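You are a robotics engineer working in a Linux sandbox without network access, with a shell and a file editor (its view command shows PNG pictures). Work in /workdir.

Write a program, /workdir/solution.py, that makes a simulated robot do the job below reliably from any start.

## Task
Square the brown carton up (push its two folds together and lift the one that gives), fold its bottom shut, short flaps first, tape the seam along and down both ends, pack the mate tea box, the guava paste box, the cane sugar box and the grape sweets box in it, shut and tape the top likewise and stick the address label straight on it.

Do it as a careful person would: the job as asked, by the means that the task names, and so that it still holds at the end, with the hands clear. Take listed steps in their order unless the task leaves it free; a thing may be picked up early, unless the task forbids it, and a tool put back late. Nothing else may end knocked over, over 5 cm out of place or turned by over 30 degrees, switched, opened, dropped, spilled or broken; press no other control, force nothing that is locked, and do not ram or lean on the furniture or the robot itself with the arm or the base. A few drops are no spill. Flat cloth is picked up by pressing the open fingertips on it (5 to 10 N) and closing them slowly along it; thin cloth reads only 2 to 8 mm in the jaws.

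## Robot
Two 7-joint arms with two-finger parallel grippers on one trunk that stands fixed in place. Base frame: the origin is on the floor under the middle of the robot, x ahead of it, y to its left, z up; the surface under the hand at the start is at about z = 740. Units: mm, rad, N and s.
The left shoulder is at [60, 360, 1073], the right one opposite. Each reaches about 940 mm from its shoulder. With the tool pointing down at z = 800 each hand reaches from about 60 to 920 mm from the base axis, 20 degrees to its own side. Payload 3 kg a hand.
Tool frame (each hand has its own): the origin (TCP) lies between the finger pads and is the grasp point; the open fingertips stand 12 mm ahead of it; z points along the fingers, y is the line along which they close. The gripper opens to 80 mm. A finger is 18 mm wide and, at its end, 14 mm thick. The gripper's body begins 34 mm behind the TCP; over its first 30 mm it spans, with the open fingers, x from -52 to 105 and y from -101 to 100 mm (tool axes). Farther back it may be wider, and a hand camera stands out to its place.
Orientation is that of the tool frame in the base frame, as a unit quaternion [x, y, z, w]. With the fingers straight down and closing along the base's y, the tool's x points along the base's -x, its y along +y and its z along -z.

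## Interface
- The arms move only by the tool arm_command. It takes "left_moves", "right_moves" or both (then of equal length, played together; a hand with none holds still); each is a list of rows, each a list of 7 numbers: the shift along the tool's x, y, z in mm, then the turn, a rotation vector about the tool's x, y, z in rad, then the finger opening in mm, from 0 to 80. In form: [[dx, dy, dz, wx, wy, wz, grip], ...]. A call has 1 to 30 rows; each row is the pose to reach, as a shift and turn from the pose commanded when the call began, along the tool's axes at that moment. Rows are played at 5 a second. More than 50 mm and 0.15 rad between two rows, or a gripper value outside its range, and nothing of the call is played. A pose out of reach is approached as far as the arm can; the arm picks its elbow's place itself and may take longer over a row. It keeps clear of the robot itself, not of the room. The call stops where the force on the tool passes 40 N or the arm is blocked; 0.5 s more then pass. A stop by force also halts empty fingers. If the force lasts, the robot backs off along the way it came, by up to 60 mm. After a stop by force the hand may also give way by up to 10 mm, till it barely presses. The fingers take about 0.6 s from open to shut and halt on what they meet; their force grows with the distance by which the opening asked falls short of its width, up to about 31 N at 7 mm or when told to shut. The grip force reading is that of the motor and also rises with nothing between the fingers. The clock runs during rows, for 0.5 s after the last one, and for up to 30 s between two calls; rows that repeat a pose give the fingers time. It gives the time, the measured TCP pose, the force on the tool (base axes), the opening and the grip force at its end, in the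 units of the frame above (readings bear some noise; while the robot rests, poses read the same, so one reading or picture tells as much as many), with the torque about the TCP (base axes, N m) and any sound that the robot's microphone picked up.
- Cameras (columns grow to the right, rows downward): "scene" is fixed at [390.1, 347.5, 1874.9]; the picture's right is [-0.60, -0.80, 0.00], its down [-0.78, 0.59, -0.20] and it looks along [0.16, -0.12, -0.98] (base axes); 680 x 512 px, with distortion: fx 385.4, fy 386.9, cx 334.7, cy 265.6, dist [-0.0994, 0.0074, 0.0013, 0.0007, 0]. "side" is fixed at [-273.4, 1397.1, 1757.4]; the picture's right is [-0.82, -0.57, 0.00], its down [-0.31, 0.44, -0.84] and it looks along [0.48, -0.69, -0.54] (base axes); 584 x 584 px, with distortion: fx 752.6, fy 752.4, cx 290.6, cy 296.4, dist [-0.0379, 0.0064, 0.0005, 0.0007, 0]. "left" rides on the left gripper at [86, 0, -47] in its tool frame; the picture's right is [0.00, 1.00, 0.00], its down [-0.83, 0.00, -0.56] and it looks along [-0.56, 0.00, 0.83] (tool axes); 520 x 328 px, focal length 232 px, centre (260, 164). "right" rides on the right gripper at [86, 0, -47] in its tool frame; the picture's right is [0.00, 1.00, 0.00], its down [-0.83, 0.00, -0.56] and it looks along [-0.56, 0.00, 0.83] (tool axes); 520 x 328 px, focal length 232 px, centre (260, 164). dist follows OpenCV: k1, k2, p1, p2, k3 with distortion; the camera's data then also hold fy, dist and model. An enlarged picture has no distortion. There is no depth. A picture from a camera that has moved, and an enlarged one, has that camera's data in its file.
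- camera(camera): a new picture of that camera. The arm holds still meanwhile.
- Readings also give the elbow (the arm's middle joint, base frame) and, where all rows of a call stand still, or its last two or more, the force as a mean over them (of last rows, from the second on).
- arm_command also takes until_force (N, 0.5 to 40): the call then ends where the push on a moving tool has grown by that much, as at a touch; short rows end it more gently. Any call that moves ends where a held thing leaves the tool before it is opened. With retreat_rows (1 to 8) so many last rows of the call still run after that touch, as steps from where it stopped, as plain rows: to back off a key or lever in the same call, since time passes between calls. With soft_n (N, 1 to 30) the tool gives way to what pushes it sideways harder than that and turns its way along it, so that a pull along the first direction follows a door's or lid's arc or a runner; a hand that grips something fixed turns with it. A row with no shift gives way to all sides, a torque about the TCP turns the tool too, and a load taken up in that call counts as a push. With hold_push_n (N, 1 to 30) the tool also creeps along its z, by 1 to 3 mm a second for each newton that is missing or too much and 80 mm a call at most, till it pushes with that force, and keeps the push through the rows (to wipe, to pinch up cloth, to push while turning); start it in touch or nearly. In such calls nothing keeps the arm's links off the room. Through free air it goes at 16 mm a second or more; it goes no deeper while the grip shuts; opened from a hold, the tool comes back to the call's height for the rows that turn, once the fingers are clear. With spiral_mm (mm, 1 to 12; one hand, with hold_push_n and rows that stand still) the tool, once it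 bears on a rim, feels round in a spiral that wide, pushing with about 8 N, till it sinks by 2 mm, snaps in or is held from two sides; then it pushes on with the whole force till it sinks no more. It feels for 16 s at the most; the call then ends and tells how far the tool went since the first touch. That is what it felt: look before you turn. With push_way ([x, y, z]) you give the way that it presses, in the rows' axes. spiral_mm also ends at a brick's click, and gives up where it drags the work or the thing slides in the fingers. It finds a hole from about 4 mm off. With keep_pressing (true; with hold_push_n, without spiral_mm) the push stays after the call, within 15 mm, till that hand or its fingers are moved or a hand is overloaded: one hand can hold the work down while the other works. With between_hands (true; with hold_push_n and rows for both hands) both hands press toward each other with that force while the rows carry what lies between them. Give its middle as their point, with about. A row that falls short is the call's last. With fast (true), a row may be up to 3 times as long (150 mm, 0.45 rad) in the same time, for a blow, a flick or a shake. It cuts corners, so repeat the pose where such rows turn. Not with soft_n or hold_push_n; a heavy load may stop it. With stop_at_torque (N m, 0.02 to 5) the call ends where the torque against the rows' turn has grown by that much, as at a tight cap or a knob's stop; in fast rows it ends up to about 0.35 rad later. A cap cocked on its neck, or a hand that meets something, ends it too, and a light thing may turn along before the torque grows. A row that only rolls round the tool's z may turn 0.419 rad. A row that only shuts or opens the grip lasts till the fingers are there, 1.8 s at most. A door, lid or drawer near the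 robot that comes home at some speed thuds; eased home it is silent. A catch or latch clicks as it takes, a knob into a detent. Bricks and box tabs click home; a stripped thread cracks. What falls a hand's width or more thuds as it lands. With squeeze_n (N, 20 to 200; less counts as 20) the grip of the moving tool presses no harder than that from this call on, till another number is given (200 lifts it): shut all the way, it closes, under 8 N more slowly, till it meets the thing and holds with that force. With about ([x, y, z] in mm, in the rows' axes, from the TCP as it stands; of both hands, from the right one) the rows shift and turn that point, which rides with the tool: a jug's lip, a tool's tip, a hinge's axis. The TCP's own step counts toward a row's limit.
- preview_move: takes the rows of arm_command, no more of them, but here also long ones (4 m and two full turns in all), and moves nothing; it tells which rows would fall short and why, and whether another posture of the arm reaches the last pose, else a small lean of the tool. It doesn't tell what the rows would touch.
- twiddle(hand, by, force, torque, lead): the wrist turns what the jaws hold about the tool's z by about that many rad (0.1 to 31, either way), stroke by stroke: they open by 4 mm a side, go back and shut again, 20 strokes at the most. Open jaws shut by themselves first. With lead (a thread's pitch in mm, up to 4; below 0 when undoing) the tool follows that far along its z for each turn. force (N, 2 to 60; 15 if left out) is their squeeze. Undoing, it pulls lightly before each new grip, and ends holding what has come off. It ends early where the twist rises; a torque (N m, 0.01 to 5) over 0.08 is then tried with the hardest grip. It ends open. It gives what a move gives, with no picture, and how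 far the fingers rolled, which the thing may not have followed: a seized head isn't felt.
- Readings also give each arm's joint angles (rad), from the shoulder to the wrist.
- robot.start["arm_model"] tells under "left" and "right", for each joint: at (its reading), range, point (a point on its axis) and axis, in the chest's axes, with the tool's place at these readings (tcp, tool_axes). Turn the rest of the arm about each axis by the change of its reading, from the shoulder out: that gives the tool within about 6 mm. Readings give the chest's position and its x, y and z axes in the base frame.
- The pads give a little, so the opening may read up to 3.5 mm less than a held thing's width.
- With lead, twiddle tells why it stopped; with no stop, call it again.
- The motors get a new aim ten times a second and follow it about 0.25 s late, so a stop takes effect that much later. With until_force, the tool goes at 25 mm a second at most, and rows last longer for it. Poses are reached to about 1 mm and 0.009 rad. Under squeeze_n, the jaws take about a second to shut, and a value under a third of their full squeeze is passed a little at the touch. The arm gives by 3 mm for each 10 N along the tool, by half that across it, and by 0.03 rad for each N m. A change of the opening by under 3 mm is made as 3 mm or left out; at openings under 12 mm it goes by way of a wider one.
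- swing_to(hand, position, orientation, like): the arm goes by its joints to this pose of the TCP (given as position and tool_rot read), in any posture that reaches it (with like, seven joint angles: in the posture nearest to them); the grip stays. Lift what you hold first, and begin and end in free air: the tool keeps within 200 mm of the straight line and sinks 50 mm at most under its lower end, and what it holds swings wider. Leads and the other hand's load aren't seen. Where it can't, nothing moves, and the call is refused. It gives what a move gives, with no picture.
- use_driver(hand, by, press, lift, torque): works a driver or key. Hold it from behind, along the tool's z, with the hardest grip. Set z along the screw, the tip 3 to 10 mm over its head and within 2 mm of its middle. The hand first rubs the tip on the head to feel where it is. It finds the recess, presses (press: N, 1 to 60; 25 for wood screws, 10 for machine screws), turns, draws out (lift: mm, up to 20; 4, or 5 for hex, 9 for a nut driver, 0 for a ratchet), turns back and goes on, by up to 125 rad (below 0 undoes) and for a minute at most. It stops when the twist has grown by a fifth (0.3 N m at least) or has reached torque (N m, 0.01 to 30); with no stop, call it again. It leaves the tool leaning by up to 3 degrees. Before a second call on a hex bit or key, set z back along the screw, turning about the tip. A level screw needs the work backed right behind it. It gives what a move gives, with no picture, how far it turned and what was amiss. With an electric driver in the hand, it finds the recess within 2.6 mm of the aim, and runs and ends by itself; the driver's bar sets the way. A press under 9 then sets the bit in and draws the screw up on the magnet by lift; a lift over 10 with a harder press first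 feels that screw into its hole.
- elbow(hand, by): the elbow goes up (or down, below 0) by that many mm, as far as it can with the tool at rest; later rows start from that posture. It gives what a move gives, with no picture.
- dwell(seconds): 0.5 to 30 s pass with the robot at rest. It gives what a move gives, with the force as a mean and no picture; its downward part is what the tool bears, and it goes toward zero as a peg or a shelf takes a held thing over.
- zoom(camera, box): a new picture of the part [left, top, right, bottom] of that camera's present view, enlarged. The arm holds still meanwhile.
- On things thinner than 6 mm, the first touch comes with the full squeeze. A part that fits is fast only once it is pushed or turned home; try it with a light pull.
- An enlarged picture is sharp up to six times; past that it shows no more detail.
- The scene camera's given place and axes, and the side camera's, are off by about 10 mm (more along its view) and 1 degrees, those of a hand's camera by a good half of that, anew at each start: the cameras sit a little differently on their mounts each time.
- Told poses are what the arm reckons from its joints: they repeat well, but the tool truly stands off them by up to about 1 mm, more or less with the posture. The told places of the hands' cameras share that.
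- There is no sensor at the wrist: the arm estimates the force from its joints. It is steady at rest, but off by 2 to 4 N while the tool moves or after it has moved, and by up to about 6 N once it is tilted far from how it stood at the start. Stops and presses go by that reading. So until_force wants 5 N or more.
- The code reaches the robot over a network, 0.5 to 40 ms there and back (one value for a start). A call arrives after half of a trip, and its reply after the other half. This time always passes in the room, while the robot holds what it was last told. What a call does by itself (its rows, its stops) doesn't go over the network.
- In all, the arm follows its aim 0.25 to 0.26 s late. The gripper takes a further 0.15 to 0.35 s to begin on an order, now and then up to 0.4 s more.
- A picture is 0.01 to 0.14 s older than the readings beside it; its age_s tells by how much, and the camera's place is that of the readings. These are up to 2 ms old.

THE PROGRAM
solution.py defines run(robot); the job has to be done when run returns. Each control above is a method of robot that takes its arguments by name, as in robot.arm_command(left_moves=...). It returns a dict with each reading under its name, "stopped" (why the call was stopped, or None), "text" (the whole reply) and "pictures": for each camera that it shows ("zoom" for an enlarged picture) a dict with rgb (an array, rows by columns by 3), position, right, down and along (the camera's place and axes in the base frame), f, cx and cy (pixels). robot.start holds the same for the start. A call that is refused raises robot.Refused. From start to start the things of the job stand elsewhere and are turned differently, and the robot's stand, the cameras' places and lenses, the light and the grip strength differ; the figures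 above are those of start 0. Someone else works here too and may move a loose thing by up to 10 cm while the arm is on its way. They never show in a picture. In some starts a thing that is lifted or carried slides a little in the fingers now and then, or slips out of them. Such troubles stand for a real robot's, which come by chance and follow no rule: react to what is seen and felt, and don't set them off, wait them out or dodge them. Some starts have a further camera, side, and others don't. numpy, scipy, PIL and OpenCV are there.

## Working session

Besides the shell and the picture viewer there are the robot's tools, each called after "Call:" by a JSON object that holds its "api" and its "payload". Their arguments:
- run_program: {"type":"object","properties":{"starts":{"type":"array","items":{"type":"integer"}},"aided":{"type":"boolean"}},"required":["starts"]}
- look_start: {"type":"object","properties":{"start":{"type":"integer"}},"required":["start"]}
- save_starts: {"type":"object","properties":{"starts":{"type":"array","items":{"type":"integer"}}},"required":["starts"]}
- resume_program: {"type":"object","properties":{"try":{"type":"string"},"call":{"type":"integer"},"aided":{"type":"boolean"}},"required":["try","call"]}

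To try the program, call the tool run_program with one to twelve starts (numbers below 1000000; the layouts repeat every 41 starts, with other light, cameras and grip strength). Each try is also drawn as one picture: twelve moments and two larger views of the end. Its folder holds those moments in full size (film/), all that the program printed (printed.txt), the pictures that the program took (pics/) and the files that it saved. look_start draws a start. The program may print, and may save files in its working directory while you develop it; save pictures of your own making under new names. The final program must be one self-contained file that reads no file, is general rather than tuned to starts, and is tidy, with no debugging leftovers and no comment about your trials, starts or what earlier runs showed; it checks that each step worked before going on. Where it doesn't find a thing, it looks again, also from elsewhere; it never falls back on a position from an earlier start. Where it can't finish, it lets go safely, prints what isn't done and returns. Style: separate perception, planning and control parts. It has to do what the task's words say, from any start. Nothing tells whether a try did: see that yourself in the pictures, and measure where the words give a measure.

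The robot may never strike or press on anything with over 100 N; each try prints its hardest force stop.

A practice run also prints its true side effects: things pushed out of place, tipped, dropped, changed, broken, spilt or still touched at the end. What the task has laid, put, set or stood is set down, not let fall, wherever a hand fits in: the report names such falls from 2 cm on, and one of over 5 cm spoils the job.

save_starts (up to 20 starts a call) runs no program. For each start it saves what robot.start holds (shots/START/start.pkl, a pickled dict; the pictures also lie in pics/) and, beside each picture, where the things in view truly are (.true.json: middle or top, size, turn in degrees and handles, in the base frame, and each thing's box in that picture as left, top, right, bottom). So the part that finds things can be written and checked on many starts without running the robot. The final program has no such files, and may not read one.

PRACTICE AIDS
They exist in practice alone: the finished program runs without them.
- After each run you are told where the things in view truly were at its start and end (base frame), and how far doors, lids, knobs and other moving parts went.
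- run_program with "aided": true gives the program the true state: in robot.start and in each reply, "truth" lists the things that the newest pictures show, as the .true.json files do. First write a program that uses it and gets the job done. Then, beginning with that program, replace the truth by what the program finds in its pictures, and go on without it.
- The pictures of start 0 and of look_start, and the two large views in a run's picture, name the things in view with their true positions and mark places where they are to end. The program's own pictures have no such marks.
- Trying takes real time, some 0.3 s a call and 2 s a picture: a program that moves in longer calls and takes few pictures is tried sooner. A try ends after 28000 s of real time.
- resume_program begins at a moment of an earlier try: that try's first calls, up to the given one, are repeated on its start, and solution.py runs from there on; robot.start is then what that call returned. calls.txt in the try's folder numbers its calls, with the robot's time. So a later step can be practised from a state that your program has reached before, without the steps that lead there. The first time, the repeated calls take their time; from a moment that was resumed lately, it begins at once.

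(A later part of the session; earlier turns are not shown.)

```bash
cd /workdir; ls; ls dev; wc -l src/*.py; cat dev/mk.sh; cat dev/ov.py
```

```text
__pycache__
dev
pics
runs
shots
solution.py
src
start0
arm.py
build.sh
e1.py
e2.py
ed.py
f0.txt
f1.txt
fake.py
fk.sh
fl.py
flip.py
gun.py
kin.py
lab.py
ld.py
lg.sh
lib.py
lq.sh
m.png
m0.png
m1.png
mk.sh
mont.py
ov.py
pr.sh
sq.py
src_060
summ.py
summ2.py
sv.py
t1.py
t10.py
t11.py
t12.py
t13.py
t14.py
t15.py
t16.py
t2.py
t20.py
t21.py
t3.py
t4.py
t5.py
t6.py
t7.py
t8.py
t9.py
viz.py
x1.py
x2.py
   26 src/00_head.py
  107 src/10_geometry.py
  159 src/20_shapes.py
  238 src/30_perception.py
  177 src/32_finders.py
  166 src/40_planning.py
  354 src/42_moves.py
  132 src/50_control.py
  104 src/52_mover.py
  587 src/60_job.py
 2050 total
#!/bin/bash
# mk.sh -> final solution.py from src/ ; mk.sh ov.py -> with dev overlays. R=run K=step resumes; L=last step; M=max setbacks
cd /workdir; cat src/*.py > solution.py; for f in "$@"; do cat dev/$f >> solution.py; done
[ -n "$F" ] && echo "FIRST=$F" >> solution.py; [ -n "$L" ] && echo "LAST=$L" >> solution.py; [ -n "$M" ] && echo "MAX_SETBACKS=$M" >> solution.py
if [ -n "$R" ]; then python3 - "$(ls runs/${R}*/states.pkl | head -1)" <<'P'
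import sys,pickle,base64,zlib,os
S=pickle.load(open(sys.argv[1],'rb')); k=int(os.environ['K'])
open('solution.py','a').write('RESUME=%r\n'%base64.b64encode(S[k]).decode())
print('resume',sys.argv[1].split('/')[1],'call',pickle.loads(zlib.decompress(S[k]))['n'])
P
fi
python3 -m py_compile solution.py && echo built $(wc -l < solution.py)


# ---------------- dev overlay
import pickle, zlib, base64, sys, time, traceback
from PIL import Image
np.set_printoptions(precision=1, suppress=True, linewidth=250)
class D: n = 0; truth = {}; job = None; f = open('log.txt', 'w'); states = {}; k = 0; stop_after = None; fits = []
def log(*a): print(*a, file=D.f, flush=True)
def tstate():
    t = D.truth; c = t.get('brown carton')
    if not c: return ''
    fl = ' '.join('%s=%.0f' % (k.split()[2][0] + k.split()[3][0], v['now']) for k, v in sorted(t.items()) if 'flap' in k and abs(v.get('now', 0)) > 3)
    w = t.get('brown carton left wall', {}).get('now', -1)
    return 'C%s y%.0f t%.0f w%.0f %s' % (np.round(c['centre']).astype(int), c['yaw'], c.get('tilt', 0), w, fl)
_call = Arms.call
def call(s, control, **a):
    try: r = _call(s, control, **a)
    except s.robot.Refused as e:
        D.n += 1; log('#%d REFUSED %s %s' % (D.n, control, e)); raise
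    D.n += 1
    tr = r.get('truth')
    if tr is not None:
        if isinstance(tr, dict): tr = tr.get('things', [])
        new = {o['name']: o for o in tr}
        for k, o in new.items():
            old = D.truth.get(k)
            if old and not k.startswith('brown') and 'centre' in o and np.linalg.norm(np.subtract(o['centre'], old['centre'])) > 3 and min(np.linalg.norm(s.pose(h)[:3, 3] - o['centre']) for h in HANDS) > 130:
                log('   MOVED', k, old['centre'], o['centre'], o['yaw'])
        D.truth.update(new)
    fr = [f.name for f in traceback.extract_stack()[:-1] if f.name not in ('call', '<lambda>', '<listcomp>', 'move', 'run', 'picture', '<module>', 'wrapped', 'work', 'go', '_run_code', 'attempt')][-2:]
    if control == 'preview_move':
        if 'fall short' in r['text']: log('#%d preview' % D.n, r['text'][:260].replace(chr(10), ' '))
        return r
    if control in ('camera', 'zoom'): log('#%d cam %s' % (D.n, a['camera'])); return r
    hs = [h for h in HANDS if h + '_moves' in a or a.get('hand') == h] or HANDS
    ex = [l for l in r['text'].splitlines() if l.startswith('heard') or 'out of reach' in l or 'fell short' in l]
    g = D.truth.get('red tape gun')
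    if g and tr is not None and 'red tape gun' in new and s.opening['right'] == 0 and 15 < s.width('right') < 30:
        a_, b_ = carry(inverse(s.pose('right')), [g['handles'][0], g['centre']]); d_ = b_ - a_; dr = np.arctan2(d_[2], -d_[0])
        ex.insert(0, 'GUN droop %.0f dx %.0f dz %.0f f%.0f' % (np.degrees(dr), 59 - a_[0] * np.cos(dr) + a_[2] * np.sin(dr), a_[2] * np.cos(dr) + a_[0] * np.sin(dr) - 2, r['right_grip_force']))
    log('#%d %.0fs %s%s' % (D.n, r['clock'], '/'.join(fr), '' if control == 'arm_command' else ' ' + control), *['%s%s F%s w%.0f%s' % (h[0].upper(), s.pose(h)[:3, 3].round().astype(int), s.force(h), s.width(h), ' q%s' % s.joints(h) if fr[-1] in ('travel', 'swing', 'bring') else '') for h in hs], '|', tstate(), r['stopped'] or '', *[e[:200] for e in ex])
    return r
Arms.call = call
_ra = Arms.resume_aim
def resume_aim(s, *hands):
    for h in hands:
        d, a = apart(s.aim[h], s.pose(h))
        if d > 1.8 or a > .8: log('   sync', h, s.pose(h)[:3, 3] - s.aim[h][:3, 3], '%.1f' % a)
    _ra(s, *hands)
Arms.resume_aim = resume_aim
def true_carton():
    t = D.truth; c = t.get('brown carton')
    return c
def sheet(views, shape, name):
    ims = []
    for v in views[-4:]:
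        im = v.rgb.astype(np.uint8).copy()
        if shape is not None:
            m = v.silhouette(shape); im[(m - cv2.erode(m, np.ones((3, 3), np.uint8))) > 0] = (255, 255, 0)
        ims.append(im)
    Image.fromarray(np.hstack(ims)).save('v%03d_%s.jpg' % (D.n, name), quality=88)
_fit_carton = fit_carton
def fit_carton(views, guess, reaches=(14, 10, 6, 4, 3, 2)):
    c, f = _fit_carton(views, guess, reaches)
    front = min((carry(c.frame, (sx * (SHORT / 2 * cos(c.skew) + BOARD / 2), sx * SHORT / 2 * sin(c.skew), 0)) for sx in (1, -1)), key=lambda p: np.linalg.norm(p - D.truth['brown carton']['centre'])) if 'brown carton' in D.truth else 0
    err = '' if 'brown carton' not in D.truth else 'err%s %.1f' % (front - D.truth['brown carton']['centre'], wrap(yaw_of(c.ground) - D.truth['brown carton']['yaw'] - 90, 180))
    log('   carton', place_of(c.ground), 'skew %.1f' % c.skew, np.array(c.flaps), 'sup %.2f/%d' % (f.support, f.length), 'moved', f.values[:3], err, '|', tstate())
    sheet(views, c.shape(), 'carton'); D.fits.append((D.n, guess, [(v.rgb.astype(np.uint8), v.told, v.focal, v.centre, v.clear > .5, v.lens) for v in views] if len(views) < 5 else None, dict(D.truth)))
    return c, f
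_locate = locate
def locate(views, colour, shape, z, guess, *a, **k):
    pose, f = _locate(views, colour, shape, z, guess, *a, **k); err = ''
    if D.truth:
        key = lambda o: o['handles'][0] if o['name'] == 'red tape gun' else o['centre']
        o = min((o for o in D.truth.values() if 'centre' in o and not o['name'].startswith('brown')), key=lambda o: np.linalg.norm(pose[:2, 3] - key(o)[:2]))
        err = '%s err%s %.1f' % (o['name'], pose[:2, 3] - key(o)[:2], wrap(yaw_of(pose) - o['yaw'], 90))
    log('   locate', colour, f.values, 'score %.2f' % (guess[3] if len(guess) > 3 else 0), 'sup %.2f/%d' % (f.support, f.length), err)
    if len(views) < 5: sheet(views, placed(pose, shape), colour)
    return pose, f
def logged(name, show=lambda r: r):
    f = globals()[name]
    def g(*a, **k):
        r = f(*a, **k); log('   %s ->' % name, show(r)); return r
    globals()[name] = g
logged('gun_sag'); logged('is_taped'); logged('find_label_on', lambda r: r if r is None else place_of(r))
_shows_inside = shows_inside
def shows_inside(views, name, carton):
    inside = carry(carton.ground, grid(range(-70, 71, 4), range(-105, 106, 4), [TABLE + 70]))
    log('   inside', name, {c: '%.3f' % share_of(views, c, inside) for c, _ in BOXES.values()}, [(k[:4], np.round(carry(inverse(carton.ground), D.truth[k]['centre'])).astype(int).tolist(), round(wrap(D.truth[k]['yaw'] - yaw_of(carton.ground), 180)), D.truth[k].get('tilt')) for k in BOXES if k in D.job.lifted and k in D.truth])
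    D.fits.append((-D.n, carton, [(v.rgb.astype(np.uint8), v.told, v.focal, v.centre, v.clear > .5, v.lens) for v in views], dict(D.truth)))
    return _shows_inside(views, name, carton)
_steps = Job.steps
def snapshot(job, index):
    own = {k: v for k, v in vars(job).items() if k not in ('arms', 'mover', 'room', 'eyes', 'outcomes')}
    c = job.carton
    S = dict(own=own, room=vars(job.room), lenses={h: (l.error, l.cast) for h, l in job.eyes.lenses.items()}, carton=c and vars(c), aim=job.arms.aim, opening=job.arms.opening, height=job.mover.height, index=index, n=D.n, truth=D.truth, model=D.model)
    D.states[index] = zlib.compress(pickle.dumps(S)); pickle.dump(D.states, open('states.pkl', 'wb'))
def steps(job):
    D.job = job; out = []; first = 0
    if 'RESUME' in globals():
        S = D.S; first = globals().get('FIRST', S['index']); vars(job).update({k: v for k, v in S['own'].items() if k != 'doubts'}); vars(job.room).update(S['room'])
        for h, (e, c) in S['lenses'].items(): job.eyes.lenses[h].error, job.eyes.lenses[h].cast = e, c
        job.eyes.carton = S['carton'] and Carton(**S['carton']); job.arms.aim, job.arms.opening, job.mover.height, D.n, D.truth = S['aim'], S['opening'], S['height'], S['n'], S['truth']
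    def wrap_step(i, name, step):
        def wrapped():
            if i not in D.states: snapshot(job, i)
            log('== %d %s (after call %d)' % (i, name, D.n))
            try: return step()
            except Setback as e:
                log('   SETBACK', e); D.k += 1
                if D.k >= globals().get('MAX_SETBACKS', 99): print('%s: %s' % (name, e)); raise Quit()
                raise
        return wrapped
    return [(name, wrap_step(i, name, step)) for i, (name, step) in enumerate(_steps(job))][first:globals().get('LAST', 98) + 1]
Job.steps = steps
class Quit(BaseException): pass
_run = run
def run(robot):
    if 'RESUME' in globals():
        D.S = pickle.loads(zlib.decompress(base64.b64decode(RESUME))); robot.start.update(D.S['model'])
    D.model = {k: robot.start[k] for k in ('arm_model', 'chest axes', 'chest position')}
    tr = robot.start.get('truth')
    if tr: D.truth.update({o['name']: o for o in (tr.get('things') if isinstance(tr, dict) else tr)})
    try: _run(robot)
    except Quit: pass
    finally:
        open('fits.pkl', 'wb').write(zlib.compress(pickle.dumps([(n, vars(g), vs and [(cv2.imencode('.png', v[0])[1], *v[1:5], vars(v[5])) for v in vs], t) for n, g, vs, t in D.fits]), 1))
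        log('END', D.n, tstate())
```

```bash
cd /workdir; cat src/00_head.py src/10_geometry.py src/20_shapes.py
```

```text
"""Square a flat carton, tape its bottom, pack four boxes, tape its top and label it.

The file has five parts: geometry and shapes, perception, planning, control and the job.
Lengths are in mm, angles in degrees unless they are joint angles, forces in N.
A pose or frame is a 4 x 4 matrix in the robot's base frame.
"""
import itertools
import re
from contextlib import contextmanager, suppress
from dataclasses import dataclass, field, replace
from functools import partial

import cv2
import numpy as np
from scipy.optimize import least_squares
from scipy.spatial.transform import Rotation

HANDS = ('left', 'right')
SIDE = {'left': 1, 'right': -1}
TABLE = 740.0


class Setback(Exception):
    """A step did not have the effect that it should have."""


# ======================================================================== geometry

X, Y, Z = np.eye(3)


def vec(*values):
    return np.array(values, float)


def unit(v):
    return np.asarray(v, float) / np.linalg.norm(v)


def sin(degrees):
    return np.sin(np.radians(degrees))


def cos(degrees):
    return np.cos(np.radians(degrees))


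def wrap(degrees, period=360.0):
    return (degrees + period / 2) % period - period / 2


def azimuth(v):
    return np.degrees(np.arctan2(v[1], v[0]))


def turn(axis, degrees):
    """Rotation matrix about a unit axis."""
    return cv2.Rodrigues(np.asarray(axis, float) * np.radians(degrees))[0]


def frame(rotation=None, origin=(0, 0, 0)):
    m = np.eye(4)
    if rotation is not None:
        m[:3, :3] = rotation
    m[:3, 3] = origin
    return m


def planar(x, y, yaw, z=0.0):
    return frame(turn(Z, yaw), (x, y, z))


def yaw_of(pose):
    return azimuth(pose[:3, 0])


def inverse(pose):
    return frame(pose[:3, :3].T, -pose[:3, :3].T @ pose[:3, 3])


def carry(pose, points):
    """Points given in a frame, expressed in that frame's parent."""
    return np.asarray(points, float) @ pose[:3, :3].T + pose[:3, 3]


def shifted(pose, by):
    return frame(pose[:3, :3], pose[:3, 3] + by)


def raised(pose, by):
    return shifted(pose, by * Z)


def at_height(pose, z):
    return raised(pose, z - pose[2, 3])


def backed(pose, by):
    """A tool pose drawn back along its fingers."""
    return shifted(pose, -by * pose[:3, 2])


def rotation_vector(matrix):
    return Rotation.from_matrix(matrix).as_rotvec()


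def blend(a, b, share):
    step = rotation_vector(a[:3, :3].T @ b[:3, :3]) * share
    return frame(a[:3, :3] @ cv2.Rodrigues(step)[0], a[:3, 3] + (b[:3, 3] - a[:3, 3]) * share)


def apart(a, b):
    """Distance and angle between two poses."""
    angle = np.linalg.norm(rotation_vector(a[:3, :3].T @ b[:3, :3]))
    return np.linalg.norm(a[:3, 3] - b[:3, 3]), np.degrees(angle)


def grid(xs, ys, zs):
    return np.array(list(itertools.product(xs, ys, zs)), float)


def corners(size):
    return grid(*[(-s / 2, s / 2) for s in size])


def pointing_down(heading, lean=0.0, roll=0.0):
    """Tool orientation with the fingers down and the camera toward `heading`.

    `lean` tips the hand's top toward the camera's side, `roll` tips it to the left of that side.
    """
    return turn(Z, heading) @ turn(Y, lean) @ turn(X, 180 - roll)


# ======================================================================== shapes
# A shape is a list of convex prisms, each an array of its lower and its upper ring of corners.

BOARD = 3.6                      # thickness of the carton's board
LONG, SHORT = 220.0, 150.0       # inner length and width of the carton
DEPTH = 121.0                    # between the creases of the long flaps
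STEP = 4.0                       # the short flaps are creased this much deeper
FLAP = 76.0
HALF_LONG, HALF_SHORT = LONG / 2 + BOARD, SHORT / 2 + BOARD

BOXES = {                        # colour and size, in the order of packing
    'mate tea box': ('green', (100.0, 56.0, 38.0)),
    'guava paste box': ('red', (95.0, 54.0, 34.0)),
    'cane sugar box': ('yellow', (90.0, 52.0, 30.0)),
    'grape sweets box': ('purple', (95.0, 50.0, 32.0)),
}

# The tape gun's frame: x from the middle of the handle toward the roller, y toward the roll.
GUN_HEIGHT = 58.0
GUN_ROLLER = vec(235, -33, 0)
GUN_ROLL = vec(129.5, 26, 0)
GUN_HANDLE_WIDTH = 22.0
GUN_GRIP = frame(pointing_down(180), (59, 0, 2))     # the tool on the handle

# The label's frame: x from its free end toward the feeder.
LABEL = (114.0, 76.0, 0.4)
LABEL_HEIGHT = 75.0

TIP = 10.0                       # from the tool's origin to the fingertips
FINGER = vec(18, 14)             # width and thickness at the tip


def block(size, centre=(0, 0, 0)):
    ring = vec((-1, -1, 0), (1, -1, 0), (1, 1, 0), (-1, 1, 0))
    return np.stack([ring - Z, ring + Z]) * np.asarray(size) / 2 + centre


def span(x, y, z):
    """A block between two limits along each axis."""
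    limits = vec(x, y, z)
    return block(np.ptp(limits, axis=1), limits.mean(axis=1))


def drum(radius, height, centre, sides=16):
    angles = np.arange(sides) * 360 / sides
    ring = radius * np.c_[cos(angles), sin(angles), np.zeros(sides)]
    return np.stack([ring - Z * height / 2, ring + Z * height / 2]) + centre


def placed(pose, shape):
    return [carry(pose, prism) for prism in shape]


def edge_points(prism, count):
    """Points along all edges of a prism, as an array of edges by points."""
    lower, upper = prism
    starts = np.concatenate([lower, upper, lower])
    ends = np.concatenate([np.roll(lower, 1, 0), np.roll(upper, 1, 0), upper])
    return starts[:, None] + (ends - starts)[:, None] * np.linspace(0, 1, count)[:, None]


def outline(shape, count=5):
    return np.concatenate([edge_points(prism, count).reshape(-1, 3) for prism in shape])


def gun_shape():
    return [span((-60, 70), (-11, 11), (-15, 15)), drum(55, 50, GUN_ROLL),
            span((70, 247), (-46, 0), (-GUN_HEIGHT / 2, GUN_HEIGHT / 2))]


def gun_red_shape():
    return [span((-60, 71), (-11, 11), (-14, 14)), drum(37, 1, GUN_ROLL + 27 * Z, 24)]


def feeder_shape():
    return [span((-34, 86), (-59, 59), (-LABEL_HEIGHT, 0)), block(LABEL)]


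def own_shape(name):
    """The shape of a loose thing in its own frame."""
    return gun_shape() if name == 'gun' else feeder_shape() if name == 'label' else [block(BOXES[name][1])]


def finger_shape(opening):
    """Both fingers, in the tool's frame."""
    inner = opening / 2
    prisms = []
    for side in (1, -1):
        ring = vec((-9, 0, 0), (9, 0, 0), (9, side, 0), (-9, side, 0))
        prisms.append(np.stack([ring * (1, 14, 1) + (0, side * inner, TIP),
                                ring * (1.2, 26, 1) + (0, side * inner, -34)]))
    return prisms


def hand_body_shape():
    """The gripper's body, its plug, its camera and the wrist, in the tool's frame."""
    return [span((-20, 20), (-102, 102), (-100, -34)), span((-55, -20), (-17, 17), (-88, -50)),
            span((20, 112), (-17, 17), (-90, -55)), drum(48, 150, (0, 0, -175), 8)]


@dataclass
class Carton:
    """The squared carton.

    Its frame lies in its middle, with y along the long walls and z toward the end being worked on.
    Flaps are listed for the sides +x, -x, +y and -y: 0 is in line with the wall, 90 is shut.
    """
    frame: np.ndarray
    skew: float = 0.0
    flaps: tuple = (0, 0, 0, 0)
    other_flaps: tuple = (0, 0, 0, 0)

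    def shape(self):
        slant = vec(cos(self.skew), sin(self.skew), 0)
        sides = [(SHORT / 2 * slant, Y, LONG, DEPTH / 2), (-SHORT / 2 * slant, -Y, LONG, DEPTH / 2),
                 (LONG / 2 * Y, -slant, SHORT, DEPTH / 2 - STEP), (-LONG / 2 * Y, slant, SHORT, DEPTH / 2 - STEP)]
        prisms = []
        for (middle, along, length, reach), flap, other in zip(sides, self.flaps, self.other_flaps):
            wall = frame(np.c_[np.cross(along, Z), along, Z], middle)
            prisms.append(carry(wall, span((0, BOARD), (-length / 2, length / 2), (-reach, reach))))
            for end, angle in ((1, flap), (-1, other)):
                hinge = wall @ frame(turn(Y, -end * angle), (BOARD / 2, 0, end * reach))
                prisms.append(carry(hinge, block((BOARD, length - 4, FLAP), (0, 0, end * FLAP / 2))))
        return placed(self.frame, prisms)

    def moved(self, dx, dy, yaw):
        pose = frame(turn(Z, yaw) @ self.frame[:3, :3], self.frame[:3, 3] + (dx, dy, 0))
        return replace(self, frame=pose)

    @property
    def standing(self):
        return self.frame[2, 2] > 0.7

    @property
    def ground(self):
        """A level frame on the floor under the carton, with y along the long walls."""
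        return planar(*self.frame[:2, 3], azimuth(self.frame[:3, 1]) - 90)

    @property
    def crease(self):
        """For a standing carton: the height of the upper long flaps' creases."""
        return self.frame[2, 3] + DEPTH / 2


OPEN, SHUT = (0, 0, 0, 0), (90, 90, 90, 90)
FLAT = -88.0                     # the skew of the flat carton


def standing_carton(x, y, yaw, shut_below, flaps=OPEN):
    height = TABLE + DEPTH / 2 + (BOARD / 2 if shut_below else FLAP)
    return Carton(planar(x, y, yaw, height), 0.0, flaps, SHUT if shut_below else OPEN)


def lying_carton(x, y, yaw, skew=0.0, shut_behind=False):
    """The carton on a long wall; `yaw` is the way from the worked end to the other one."""
    pose = planar(x, y, yaw, TABLE + SHORT / 2 * cos(skew) + BOARD) @ frame(turn(Y, -90))
    return Carton(pose, skew, OPEN, SHUT if shut_behind else OPEN)
```

```bash
cd /workdir; cat src/30_perception.py src/32_finders.py
```

```text
# ======================================================================== perception

# Colours as log(red / green), log(blue / green) under white light.
COLOURS = {
    'table': (-0.21, 0.19), 'brown': (0.21, -0.28), 'red': (1.0, -0.1),
    'green': (-0.5, -0.65), 'yellow': (0.23, -1.0), 'purple': (0.39, 0.49),
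}
AREA = vec((280, 1120), (-800, 820))     # the x and y limits of all that is looked at


def lookup(image, uv, outside=0.0):
    """Interpolated values of an image at pixel positions of any shape."""
    flat = uv.reshape(-1, 2).astype(np.float32)
    padded = np.resize(flat, (-(-len(flat) // 512), 512, 2))
    values = cv2.remap(image, padded, None, cv2.INTER_LINEAR, borderValue=(outside,) * 3)
    return values.reshape(-1, *image.shape[2:])[:len(flat)].reshape(uv.shape[:-1] + image.shape[2:])


def plane_points(z, cell, area=AREA):
    xs, ys = (np.arange(low, high, cell) for low, high in area)
    return np.stack(np.broadcast_arrays(xs[:, None], ys[None], z), -1)


@dataclass
class Lens:
    """What is learnt about a hand's camera: the error of its mount and its colour cast."""
    error: np.ndarray = field(default_factory=lambda: np.zeros(6))
    cast: np.ndarray = field(default_factory=lambda: np.zeros(2))

    def correction(self):
        return frame(cv2.Rodrigues(np.radians(self.error[3:]))[0], self.error[:3])


class View:
    """One picture of a hand's camera."""

    def __init__(self, picture, tool, opening, lens):
        self.lens = lens
        self.told = frame(np.c_[picture['right'], picture['down'], picture['along']], picture['position'])
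        self.focal, self.centre = picture['f'], vec(picture['cx'], picture['cy']) - 0.5
        self.rgb = np.asarray(picture['rgb'], np.float32)
        logs = np.log(cv2.GaussianBlur(self.rgb, (0, 0), 0.8) + 6)
        self.chroma = logs[..., [0, 2]] - logs[..., [1]]
        self.brightness = logs[..., 1]
        self.tints = {}
        fingers = self.silhouette(placed(tool, finger_shape(opening)))
        self.clear = 1 - cv2.dilate(fingers, np.ones((31, 31), np.uint8)).astype(np.float32)

    @property
    def pose(self):
        return self.told @ self.lens.correction()

    def project(self, points):
        """Pixel positions; points behind the camera land far outside the picture."""
        local = carry(inverse(self.pose), points)
        uv = self.centre + self.focal * local[..., :2] / np.maximum(local[..., 2:], 1)
        return np.where(local[..., 2:] > 12, uv, -9999.0)

    def sample(self, image, points):
        return lookup(image, self.project(points))

    def silhouette(self, shape, scale=1):
        mask = np.zeros(np.multiply(self.rgb.shape[:2], scale), np.uint8)
        for prism in shape:
            uv = self.project(edge_points(prism, 9)).reshape(-1, 2)
            uv = (uv[uv[:, 0] > -9999] + 0.5) * scale - 0.5
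            if len(uv) > 2:
                cv2.fillConvexPoly(mask, cv2.convexHull(np.round(uv * 8).astype(np.int32)), 1, shift=3)
        return mask

    def tint(self, colour):
        """How well each pixel matches a colour, from 0 to 1."""
        if colour not in self.tints:
            chroma = self.chroma - self.lens.cast
            if colour == 'other':
                match = 1 - self.tint('table')
            elif colour == 'white':
                level = np.median(self.brightness[self.tint('table') > 0.5]) if self.tint('table').max() > 0.5 else 4.5
                match = np.clip((self.brightness - level) / 0.3 - 0.7, 0, 1) * (np.hypot(*chroma.T).T < 0.15)
            else:
                full = np.linalg.norm(COLOURS[colour])
                hue = unit(COLOURS[colour])
                strength, off = chroma @ hue, np.abs(chroma @ vec(-hue[1], hue[0]))
                match = (np.clip((strength - min(0.35 * full, 0.2)) / 0.09, 0, 1)
                         * np.clip((0.06 + 0.3 * strength - off) / 0.07, 0, 1))
                if colour == 'brown':
                    match *= np.clip((0.75 - strength) / 0.1, 0, 1)
            self.tints[colour] = match.astype(np.float32)
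        return self.tints[colour]


def learn_colour_cast(views):
    """The table fills most of the views, and its colour is known."""
    chroma = np.concatenate([view.chroma[::4, ::4].reshape(-1, 2) for view in views])
    table = np.array(COLOURS['table'])
    for _ in range(5):
        table = np.median(chroma[np.linalg.norm(chroma - table, axis=1) < 0.17], axis=0)
    views[0].lens.cast = table - COLOURS['table']


def learn_mounts(views, lenses):
    """Find the errors of the cameras' mounts: the rays to one point must meet, from whatever pose."""
    cell = 1.25
    points = plane_points(TABLE, cell)
    sift, matcher = cv2.SIFT_create(1200, contrastThreshold=0.02), cv2.BFMatcher()
    found = []
    for view in views:
        uv = view.project(points)
        near = np.linalg.norm(points - view.pose[:3, 3], axis=-1) < 750
        mask = cv2.erode(((lookup(view.clear, uv) > 0.99) & near).astype(np.uint8), np.ones((15, 15), np.uint8))
        keys, marks = sift.detectAndCompute(lookup(view.rgb.mean(-1), uv).astype(np.uint8), mask)
        if len(keys) > 10:
            spots = (np.array([key.pt[::-1] for key in keys]) - 0.25) * cell + AREA[:, 0]
            rays = carry(inverse(view.pose), np.c_[spots, np.full(len(keys), TABLE)])
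            found.append((view, rays / np.linalg.norm(rays, axis=1)[:, None], marks))
    pairs = []
    for (a, rays_a, marks_a), (b, rays_b, marks_b) in itertools.combinations(found, 2):
        good = [m for m, n in matcher.knnMatch(marks_a, marks_b, k=2) if m.distance < 0.75 * n.distance]
        if good:
            pairs.append((a, b, rays_a[[m.queryIdx for m in good]], rays_b[[m.trainIdx for m in good]]))

    def misses(errors):
        for lens, error in zip(lenses, errors.reshape(-1, 6)):
            lens.error = error
        poses = {view: view.pose for view in views}
        out = []
        for a, b, rays_a, rays_b in pairs:
            base = unit(poses[b][:3, 3] - poses[a][:3, 3])
            plane_a, plane_b = np.cross(base, rays_a @ poses[a][:3, :3].T), np.cross(base, rays_b @ poses[b][:3, :3].T)
            out.append(np.cross(plane_a, plane_b) @ base / np.sqrt(np.sum(plane_a ** 2 + plane_b ** 2, 1)) * a.focal)
        return np.concatenate(out + [errors / np.tile([12, 12, 12, 1.5, 1.5, 1.5], len(lenses))])

    errors = np.zeros(6 * len(lenses))
    for scale in (4, 1, 0.4) if pairs else ():
        errors = least_squares(misses, errors, loss='cauchy', f_scale=scale, max_nfev=25).x
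    return int(np.sum(np.abs(misses(errors)) < 1))


def overhead(views, colour, z, cell, area=AREA):
    """For the cells of a level plane: the summed match of a colour, and how many views see the cell."""
    points = plane_points(z, cell, area)
    match, seen = np.zeros((2, *points.shape[:2]), np.float32)
    for view in views:
        uv = view.project(points)
        clear = lookup(view.clear, uv)
        match += lookup(view.tint(colour), uv) * clear
        seen += clear
    return match, seen


def search(views, colour, z, shape, yaws, area=AREA, cell=4.0):
    """Where, and turned how, a shape's top best covers a colour: x, y, yaw and a score up to 1."""
    match, seen = overhead(views, colour, z, cell, area)
    evidence = match / np.maximum(seen, 1)
    radius = int(np.linalg.norm(outline(shape)[:, :2], axis=1).max() / cell) + 6
    best = (0, 0, 0, -1)
    for yaw in yaws:
        inside = np.zeros((2 * radius + 1,) * 2, np.uint8)
        for prism in placed(planar(0, 0, yaw), shape):
            cv2.fillConvexPoly(inside, np.round((prism[1, :, 1::-1] / cell + radius) * 8).astype(np.int32), 1, shift=3)
        rim = cv2.dilate(inside, np.ones((9, 9), np.uint8)) - inside
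        score = cv2.filter2D(evidence, -1, inside / inside.sum() - 0.7 * rim / rim.sum(), borderType=cv2.BORDER_CONSTANT)
        at = np.unravel_index(score.argmax(), score.shape)
        if score[at] > best[3]:
            best = (*(area[:, 0] + cell * np.array(at)), yaw, score[at])
    return vec(*best)


def contour(view, shape, points):
    """Which of a shape's edge points lie on its silhouette, with their outward normals."""
    uv = view.project(points)
    along = np.gradient(uv, axis=1)
    length = np.linalg.norm(along, axis=-1)
    normal = along[..., ::-1] * (1, -1) / np.maximum(length, 1e-6)[..., None]
    mask = view.silhouette(shape, 3).astype(np.float32)
    ahead, behind = (lookup(mask, (uv + d * normal + 0.5) * 3 - 0.5) for d in (0.8, -0.8))
    normal *= np.sign(behind - ahead)[..., None]
    chosen = (np.abs(behind - ahead) > 0.9) & (length > 0.7) & (length < 200)
    chosen &= np.minimum(*(lookup(view.clear, uv + d * normal) for d in (3, -3))) > 0.99
    chosen[:, [0, -1]] = False
    return chosen, uv[chosen], normal[chosen], np.minimum(length[chosen], 12)


def edge_offsets(view, colour, uv, normal, reach):
    """Along each normal: how far off the border of the colour lies, and whether there is one."""
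    steps = np.arange(-reach - 3, reach + 3.25, 0.5)
    line = uv[:, None] + normal[:, None] * steps[:, None]
    rgb, match = lookup(view.rgb, line), lookup(view.tint(colour), line)
    contrast = np.linalg.norm(rgb[:, 8:-4] - rgb[:, 4:-8], axis=-1)
    border = np.clip(np.maximum(match[:, :-12], match[:, 2:-10]) - np.maximum(match[:, 12:], match[:, 11:-1]), 0, 1)
    border *= lookup(view.clear, line[:, 12:]) * lookup(view.clear, line[:, :-12])
    offsets = steps[6:-6]
    peak = np.argmax(np.minimum(contrast, 60) * border / (1 + (offsets / reach) ** 2) + contrast * border / 50, axis=1)
    rows = np.arange(len(uv))
    window = np.abs(offsets - offsets[peak, None]) <= 1.5
    strongest = np.max(contrast * window, axis=1, keepdims=True)
    weight = window * np.maximum(contrast - 0.6 * strongest, 0) + 1e-9 * window
    return weight @ offsets / weight.sum(1), (border[rows, peak] > 0.4) & (contrast[rows, peak] > 6)


@dataclass
class Fit:
    values: np.ndarray
    support: float      # share of the visible silhouette along which the picture has an edge
    length: float       # of that part of the silhouette, in pixels


def fit(views, colour, shape_of, start, slack, reaches=(14, 10, 6, 4, 3, 2)):
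    """Adjust a shape's parameters until its silhouette lies on the border of a colour in all views."""
    def points_of(values):
        return np.concatenate([edge_points(prism, 14) for prism in shape_of(values)])

    start, slack = np.array(start, float), np.array(slack, float)
    values, agreed, visible = start.copy(), 0.0, 0.0
    for reach in reaches:
        shape, points = shape_of(values), points_of(values)
        nudged = [points_of(values + 0.2 * step) for step in np.eye(len(values))]
        slopes, offsets, weights, visible = [np.zeros((0, len(values)))], [[]], [[]], 0.0
        for view in views:
            chosen, uv, normal, length = contour(view, shape, points)
            if len(uv):
                offset, found = edge_offsets(view, colour, uv, normal, reach)
                slope = [np.sum((view.project(other[chosen]) - uv) * normal, 1) / 0.2 for other in nudged]
                slopes.append(np.transpose(slope)[found])
                offsets.append(offset[found])
                weights.append(length[found])
                visible += length.sum()
        slopes, offsets, weights = map(np.concatenate, (slopes, offsets, weights))
        step = np.zeros(len(values))
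        for scale in np.geomspace(reach, 0.2 * reach + 0.1, 5):
            trust = weights / 4 / (1 + ((offsets - slopes @ step) / scale) ** 2) ** 2
            step = np.linalg.solve(slopes.T * trust @ slopes + np.diag(slack ** -2),
                                   slopes.T * trust @ offsets + (start - values) / slack ** 2)
        values += step
        agreed = weights[np.abs(offsets - slopes @ step) < 1.2].sum()
    return Fit(values, agreed / max(visible, 1), agreed)


def locate(views, colour, shape, z, guess, reaches=(8, 6, 4, 3, 2)):
    """Fit a shape that lies level at a known height; returns its pose and the fit."""
    found = fit(views, colour, lambda v: placed(planar(*v, z), shape), guess[:3], (10, 10, 6), reaches)
    return planar(*found.values, z), found


def around(pose, radius):
    return pose[:2, 3, None] + vec(-radius, radius)


def place_of(pose):
    return vec(*pose[:2, 3], yaw_of(pose))


def find_box(views, name):
    """The pose of a box that lies on its large face, or None."""
    colour, size = BOXES[name]
    guess = search(views, colour, TABLE + size[2], [block(size)], range(0, 180, 6))
    pose, found = locate(views, 'other', [block(size)], TABLE + size[2] / 2, guess)
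    return pose if guess[3] > 0.25 and found.support > 0.45 else None


def shows_inside(views, name, carton):
    """Whether a box's colour is to be seen in the carton."""
    inside = grid(range(-70, 71, 4), range(-105, 106, 4), [TABLE + 70])
    return share_of(views, BOXES[name][0], carry(carton.ground, inside)) > 0.025


def find_box_inside(views, name, carton, floors):
    """The pose of a box that lies flat in the carton at one of some heights, or None."""
    colour, size = BOXES[name]
    fits = []
    for floor in floors:
        guess = search(views, colour, floor + size[2], [block(size)], range(0, 180, 6), around(carton.frame, 160))
        fits.append(locate(views, colour, [block(size)], floor + size[2] / 2, guess))
    pose, found = max(fits, key=lambda pair: pair[1].support)
    return pose if found.support > 0.45 else None


def find_gun(views):
    z = TABLE + GUN_HEIGHT / 2
    guess = search(views, 'red', z + 22, gun_red_shape(), range(0, 360, 5))
    pose, found = locate(views, 'red', gun_red_shape(), z, guess)
    return pose if guess[3] > 0.4 and found.support > 0.6 else None


def gun_sag(view, tool):
    """By how many degrees the gun has turned between the fingers, as the hand's own camera shows it."""
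    def handle(values):
        return placed(tool @ frame(turn(Y, values[0]), (0, *values[1:])) @ inverse(GUN_GRIP), gun_red_shape()[:1])

    found = fit([view], 'red', handle, (0, 0, 0), (5, 2, 3), (24, 14, 8, 5, 3))
    return found.values[0] if found.support > 0.3 else np.inf


def is_taped(views, carton):
    """Whether the tape, more strongly coloured than the board, runs along the seam and down both ends."""
    def stronger(views, ys, zs):
        def strength(xs):
            points = carry(carton.ground, grid(xs, ys, zs))
            return np.median([view.sample((view.chroma - view.lens.cast) @ unit(COLOURS['brown']), points)
                              for view in views])
        return bool(views) and min(strength([-10]), strength([10])) > 1.1 * strength([-52, -46, 46, 52])

    seam = [stronger(views, range(y, y + 40, 5), [carton.crease + 2]) for y in range(-100, 100, 40)]
    ends = [stronger([view for view in views if end * (inverse(carton.ground) @ view.pose)[1, 3] > 180],
                     [end * HALF_LONG], carton.crease - np.arange(12, 36, 3)) for end in (1, -1)]
    return all(seam + ends)


def find_label_on(views, carton):
    """The pose of a label on the carton's top, or None."""
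    z, shape = carton.crease + 2, [block(LABEL)]
    guess = search(views, 'white', z, shape, range(0, 180, 6), around(carton.frame, 140))
    pose, found = locate(views, 'white', shape, z, guess)
    on_top = np.all(np.abs((inverse(carton.ground) @ pose)[:2, 3]) < (HALF_SHORT, HALF_LONG))
    return pose if on_top and guess[3] > 0.3 and found.support > 0.4 else None


def find_label(views):
    """The label is white with a dark feeder round it, but for the end that hangs over."""
    z, shape = TABLE + LABEL_HEIGHT, [block(LABEL)]
    guess = search(views, 'white', z, shape, range(0, 180, 6))
    pose, found = locate(views, 'white', shape, z, guess)
    if guess[3] < 0.45 or found.support < 0.6:
        return None
    ends = [pose, pose @ planar(0, 0, 180)]
    feeder = grid(range(64, 82, 4), range(-48, 49, 8), [0])
    return max(ends, key=lambda end: share_of(views, 'other', carry(end, feeder)))


def share_of(views, colour, points):
    """The share of all sightings of some points that show a colour."""
    clear = [view.sample(view.clear, points) for view in views]
    match = sum(np.sum(view.sample(view.tint(colour), points) * seen) for view, seen in zip(views, clear))
    return match / max(np.sum(clear), 1)


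def fit_carton(views, guess, reaches=(14, 10, 6, 4, 3, 2)):
    """Adjust a carton's place, skew and flaps to the views; returns it and the fit."""
    flat = guess.skew == FLAT

    def carton_of(values):
        if flat:
            return guess.moved(*values)
        carton = replace(guess.moved(*values[:3]), skew=guess.skew + values[3], flaps=tuple(guess.flaps + values[4:]))
        if not guess.standing:
            carton.frame[2, 3] = TABLE + SHORT / 2 * cos(carton.skew) + BOARD
        return carton

    slack = (15, 15, 8) if flat else (15, 15, 8, 0.2 if guess.other_flaps == SHUT else 5, 6, 6, 6, 6)
    found = fit(views, 'brown', lambda values: carton_of(values).shape(), np.zeros(len(slack)), slack, reaches)
    return carton_of(found.values), found


def searched_carton(views, guess):
    """A carton moved to where its footprint best covers the brown in the views."""
    points = carry(inverse(guess.ground), outline(guess.shape(), 2))
    points = points[points[:, 2] < TABLE + 15]
    footprint = span(*zip(points.min(0), points.max(0)))
    x, y, yaw, _ = search(views, 'brown', TABLE + 5, [footprint], yaw_of(guess.ground) + np.arange(-88, 89, 4))
    return guess.moved(*(vec(x, y, yaw) - place_of(guess.ground)))


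def find_carton(views, *guesses):
    """The carton in one of the states that are expected, where it is expected or anywhere else; or None."""
    fits = []
    for guess in itertools.chain(guesses, (searched_carton(views, guess) for guess in guesses)):
        fits.append(fit_carton(views, guess))
        if fits[-1][1].support > 0.7:
            break
    carton, found = max(fits, key=lambda pair: pair[1].support)
    return carton if found.support > 0.5 else None


def find_flat_carton(views):
    """The slots between the upper layer's flaps tell which way round the flat carton lies."""
    carton = find_carton(views, lying_carton(600, 0, 0, FLAT))
    if carton is None:
        return None

    def slot_darkness(candidate):
        strip = grid([*range(-128, -68, 4), *range(72, 132, 4)], np.arange(-7, 8) + (LONG - SHORT) / 2, [TABLE + 11])
        points = carry(candidate.ground, strip)
        strips = [view.sample(view.brightness, points).reshape(-1, 15) for view in views
                  if view.sample(view.clear, points).min() > 0.99]
        return sum(np.mean(np.median(strip, 1) - strip.min(1)) for strip in strips)

    return fit_carton(views, max(carton, carton.moved(0, 0, 180), key=slot_darkness), (4, 3, 2))[0]


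def map_table(views, known, cell):
    """The table's top as a mask, and the height of whatever stands on it besides the known shapes.

    An unknown thing is taken to rise away from the robot, up to a height in keeping with its width.
    """
    def mask_of(shape, margin):
        mask = np.zeros(blue.shape, np.uint8)
        for prism in shape:
            spots = np.round((prism[..., 1::-1].reshape(-1, 2) - AREA[::-1, 0]) / cell).astype(np.int32)
            cv2.fillConvexPoly(mask, cv2.convexHull(spots), 1)
        return cv2.dilate(mask, np.ones((2 * margin + 1,) * 2, np.uint8))

    match, seen = overhead(views, 'table', TABLE, cell)
    blue = cv2.morphologyEx((match > np.maximum(0.7, 0.2 * seen)).astype(np.uint8), cv2.MORPH_OPEN, np.ones((3, 3)))
    blue = cv2.morphologyEx(blue, cv2.MORPH_CLOSE, np.ones((3, 3)))
    _, parts, stats, _ = cv2.connectedComponentsWithStats(blue)
    large = (stats[parts, cv2.CC_STAT_AREA] > 300) & (blue > 0)
    top = cv2.fillConvexPoly(np.zeros_like(blue), cv2.convexHull(cv2.findNonZero(large.astype(np.uint8))), 1)
    unknown = cv2.morphologyEx(top & (1 - blue) & (1 - mask_of(known, 2)), cv2.MORPH_OPEN, np.ones((5, 5)))
    _, parts, stats, _ = cv2.connectedComponentsWithStats(unknown)
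    depth = np.zeros(blue.shape)
    for row in range(1, len(depth)):
        depth[row] = (depth[row - 1] + cell) * unknown[row]
    return top, np.minimum(1.45 * depth + 10, np.minimum(0.7 * cell * stats[parts, cv2.CC_STAT_WIDTH], 275)) * unknown
```

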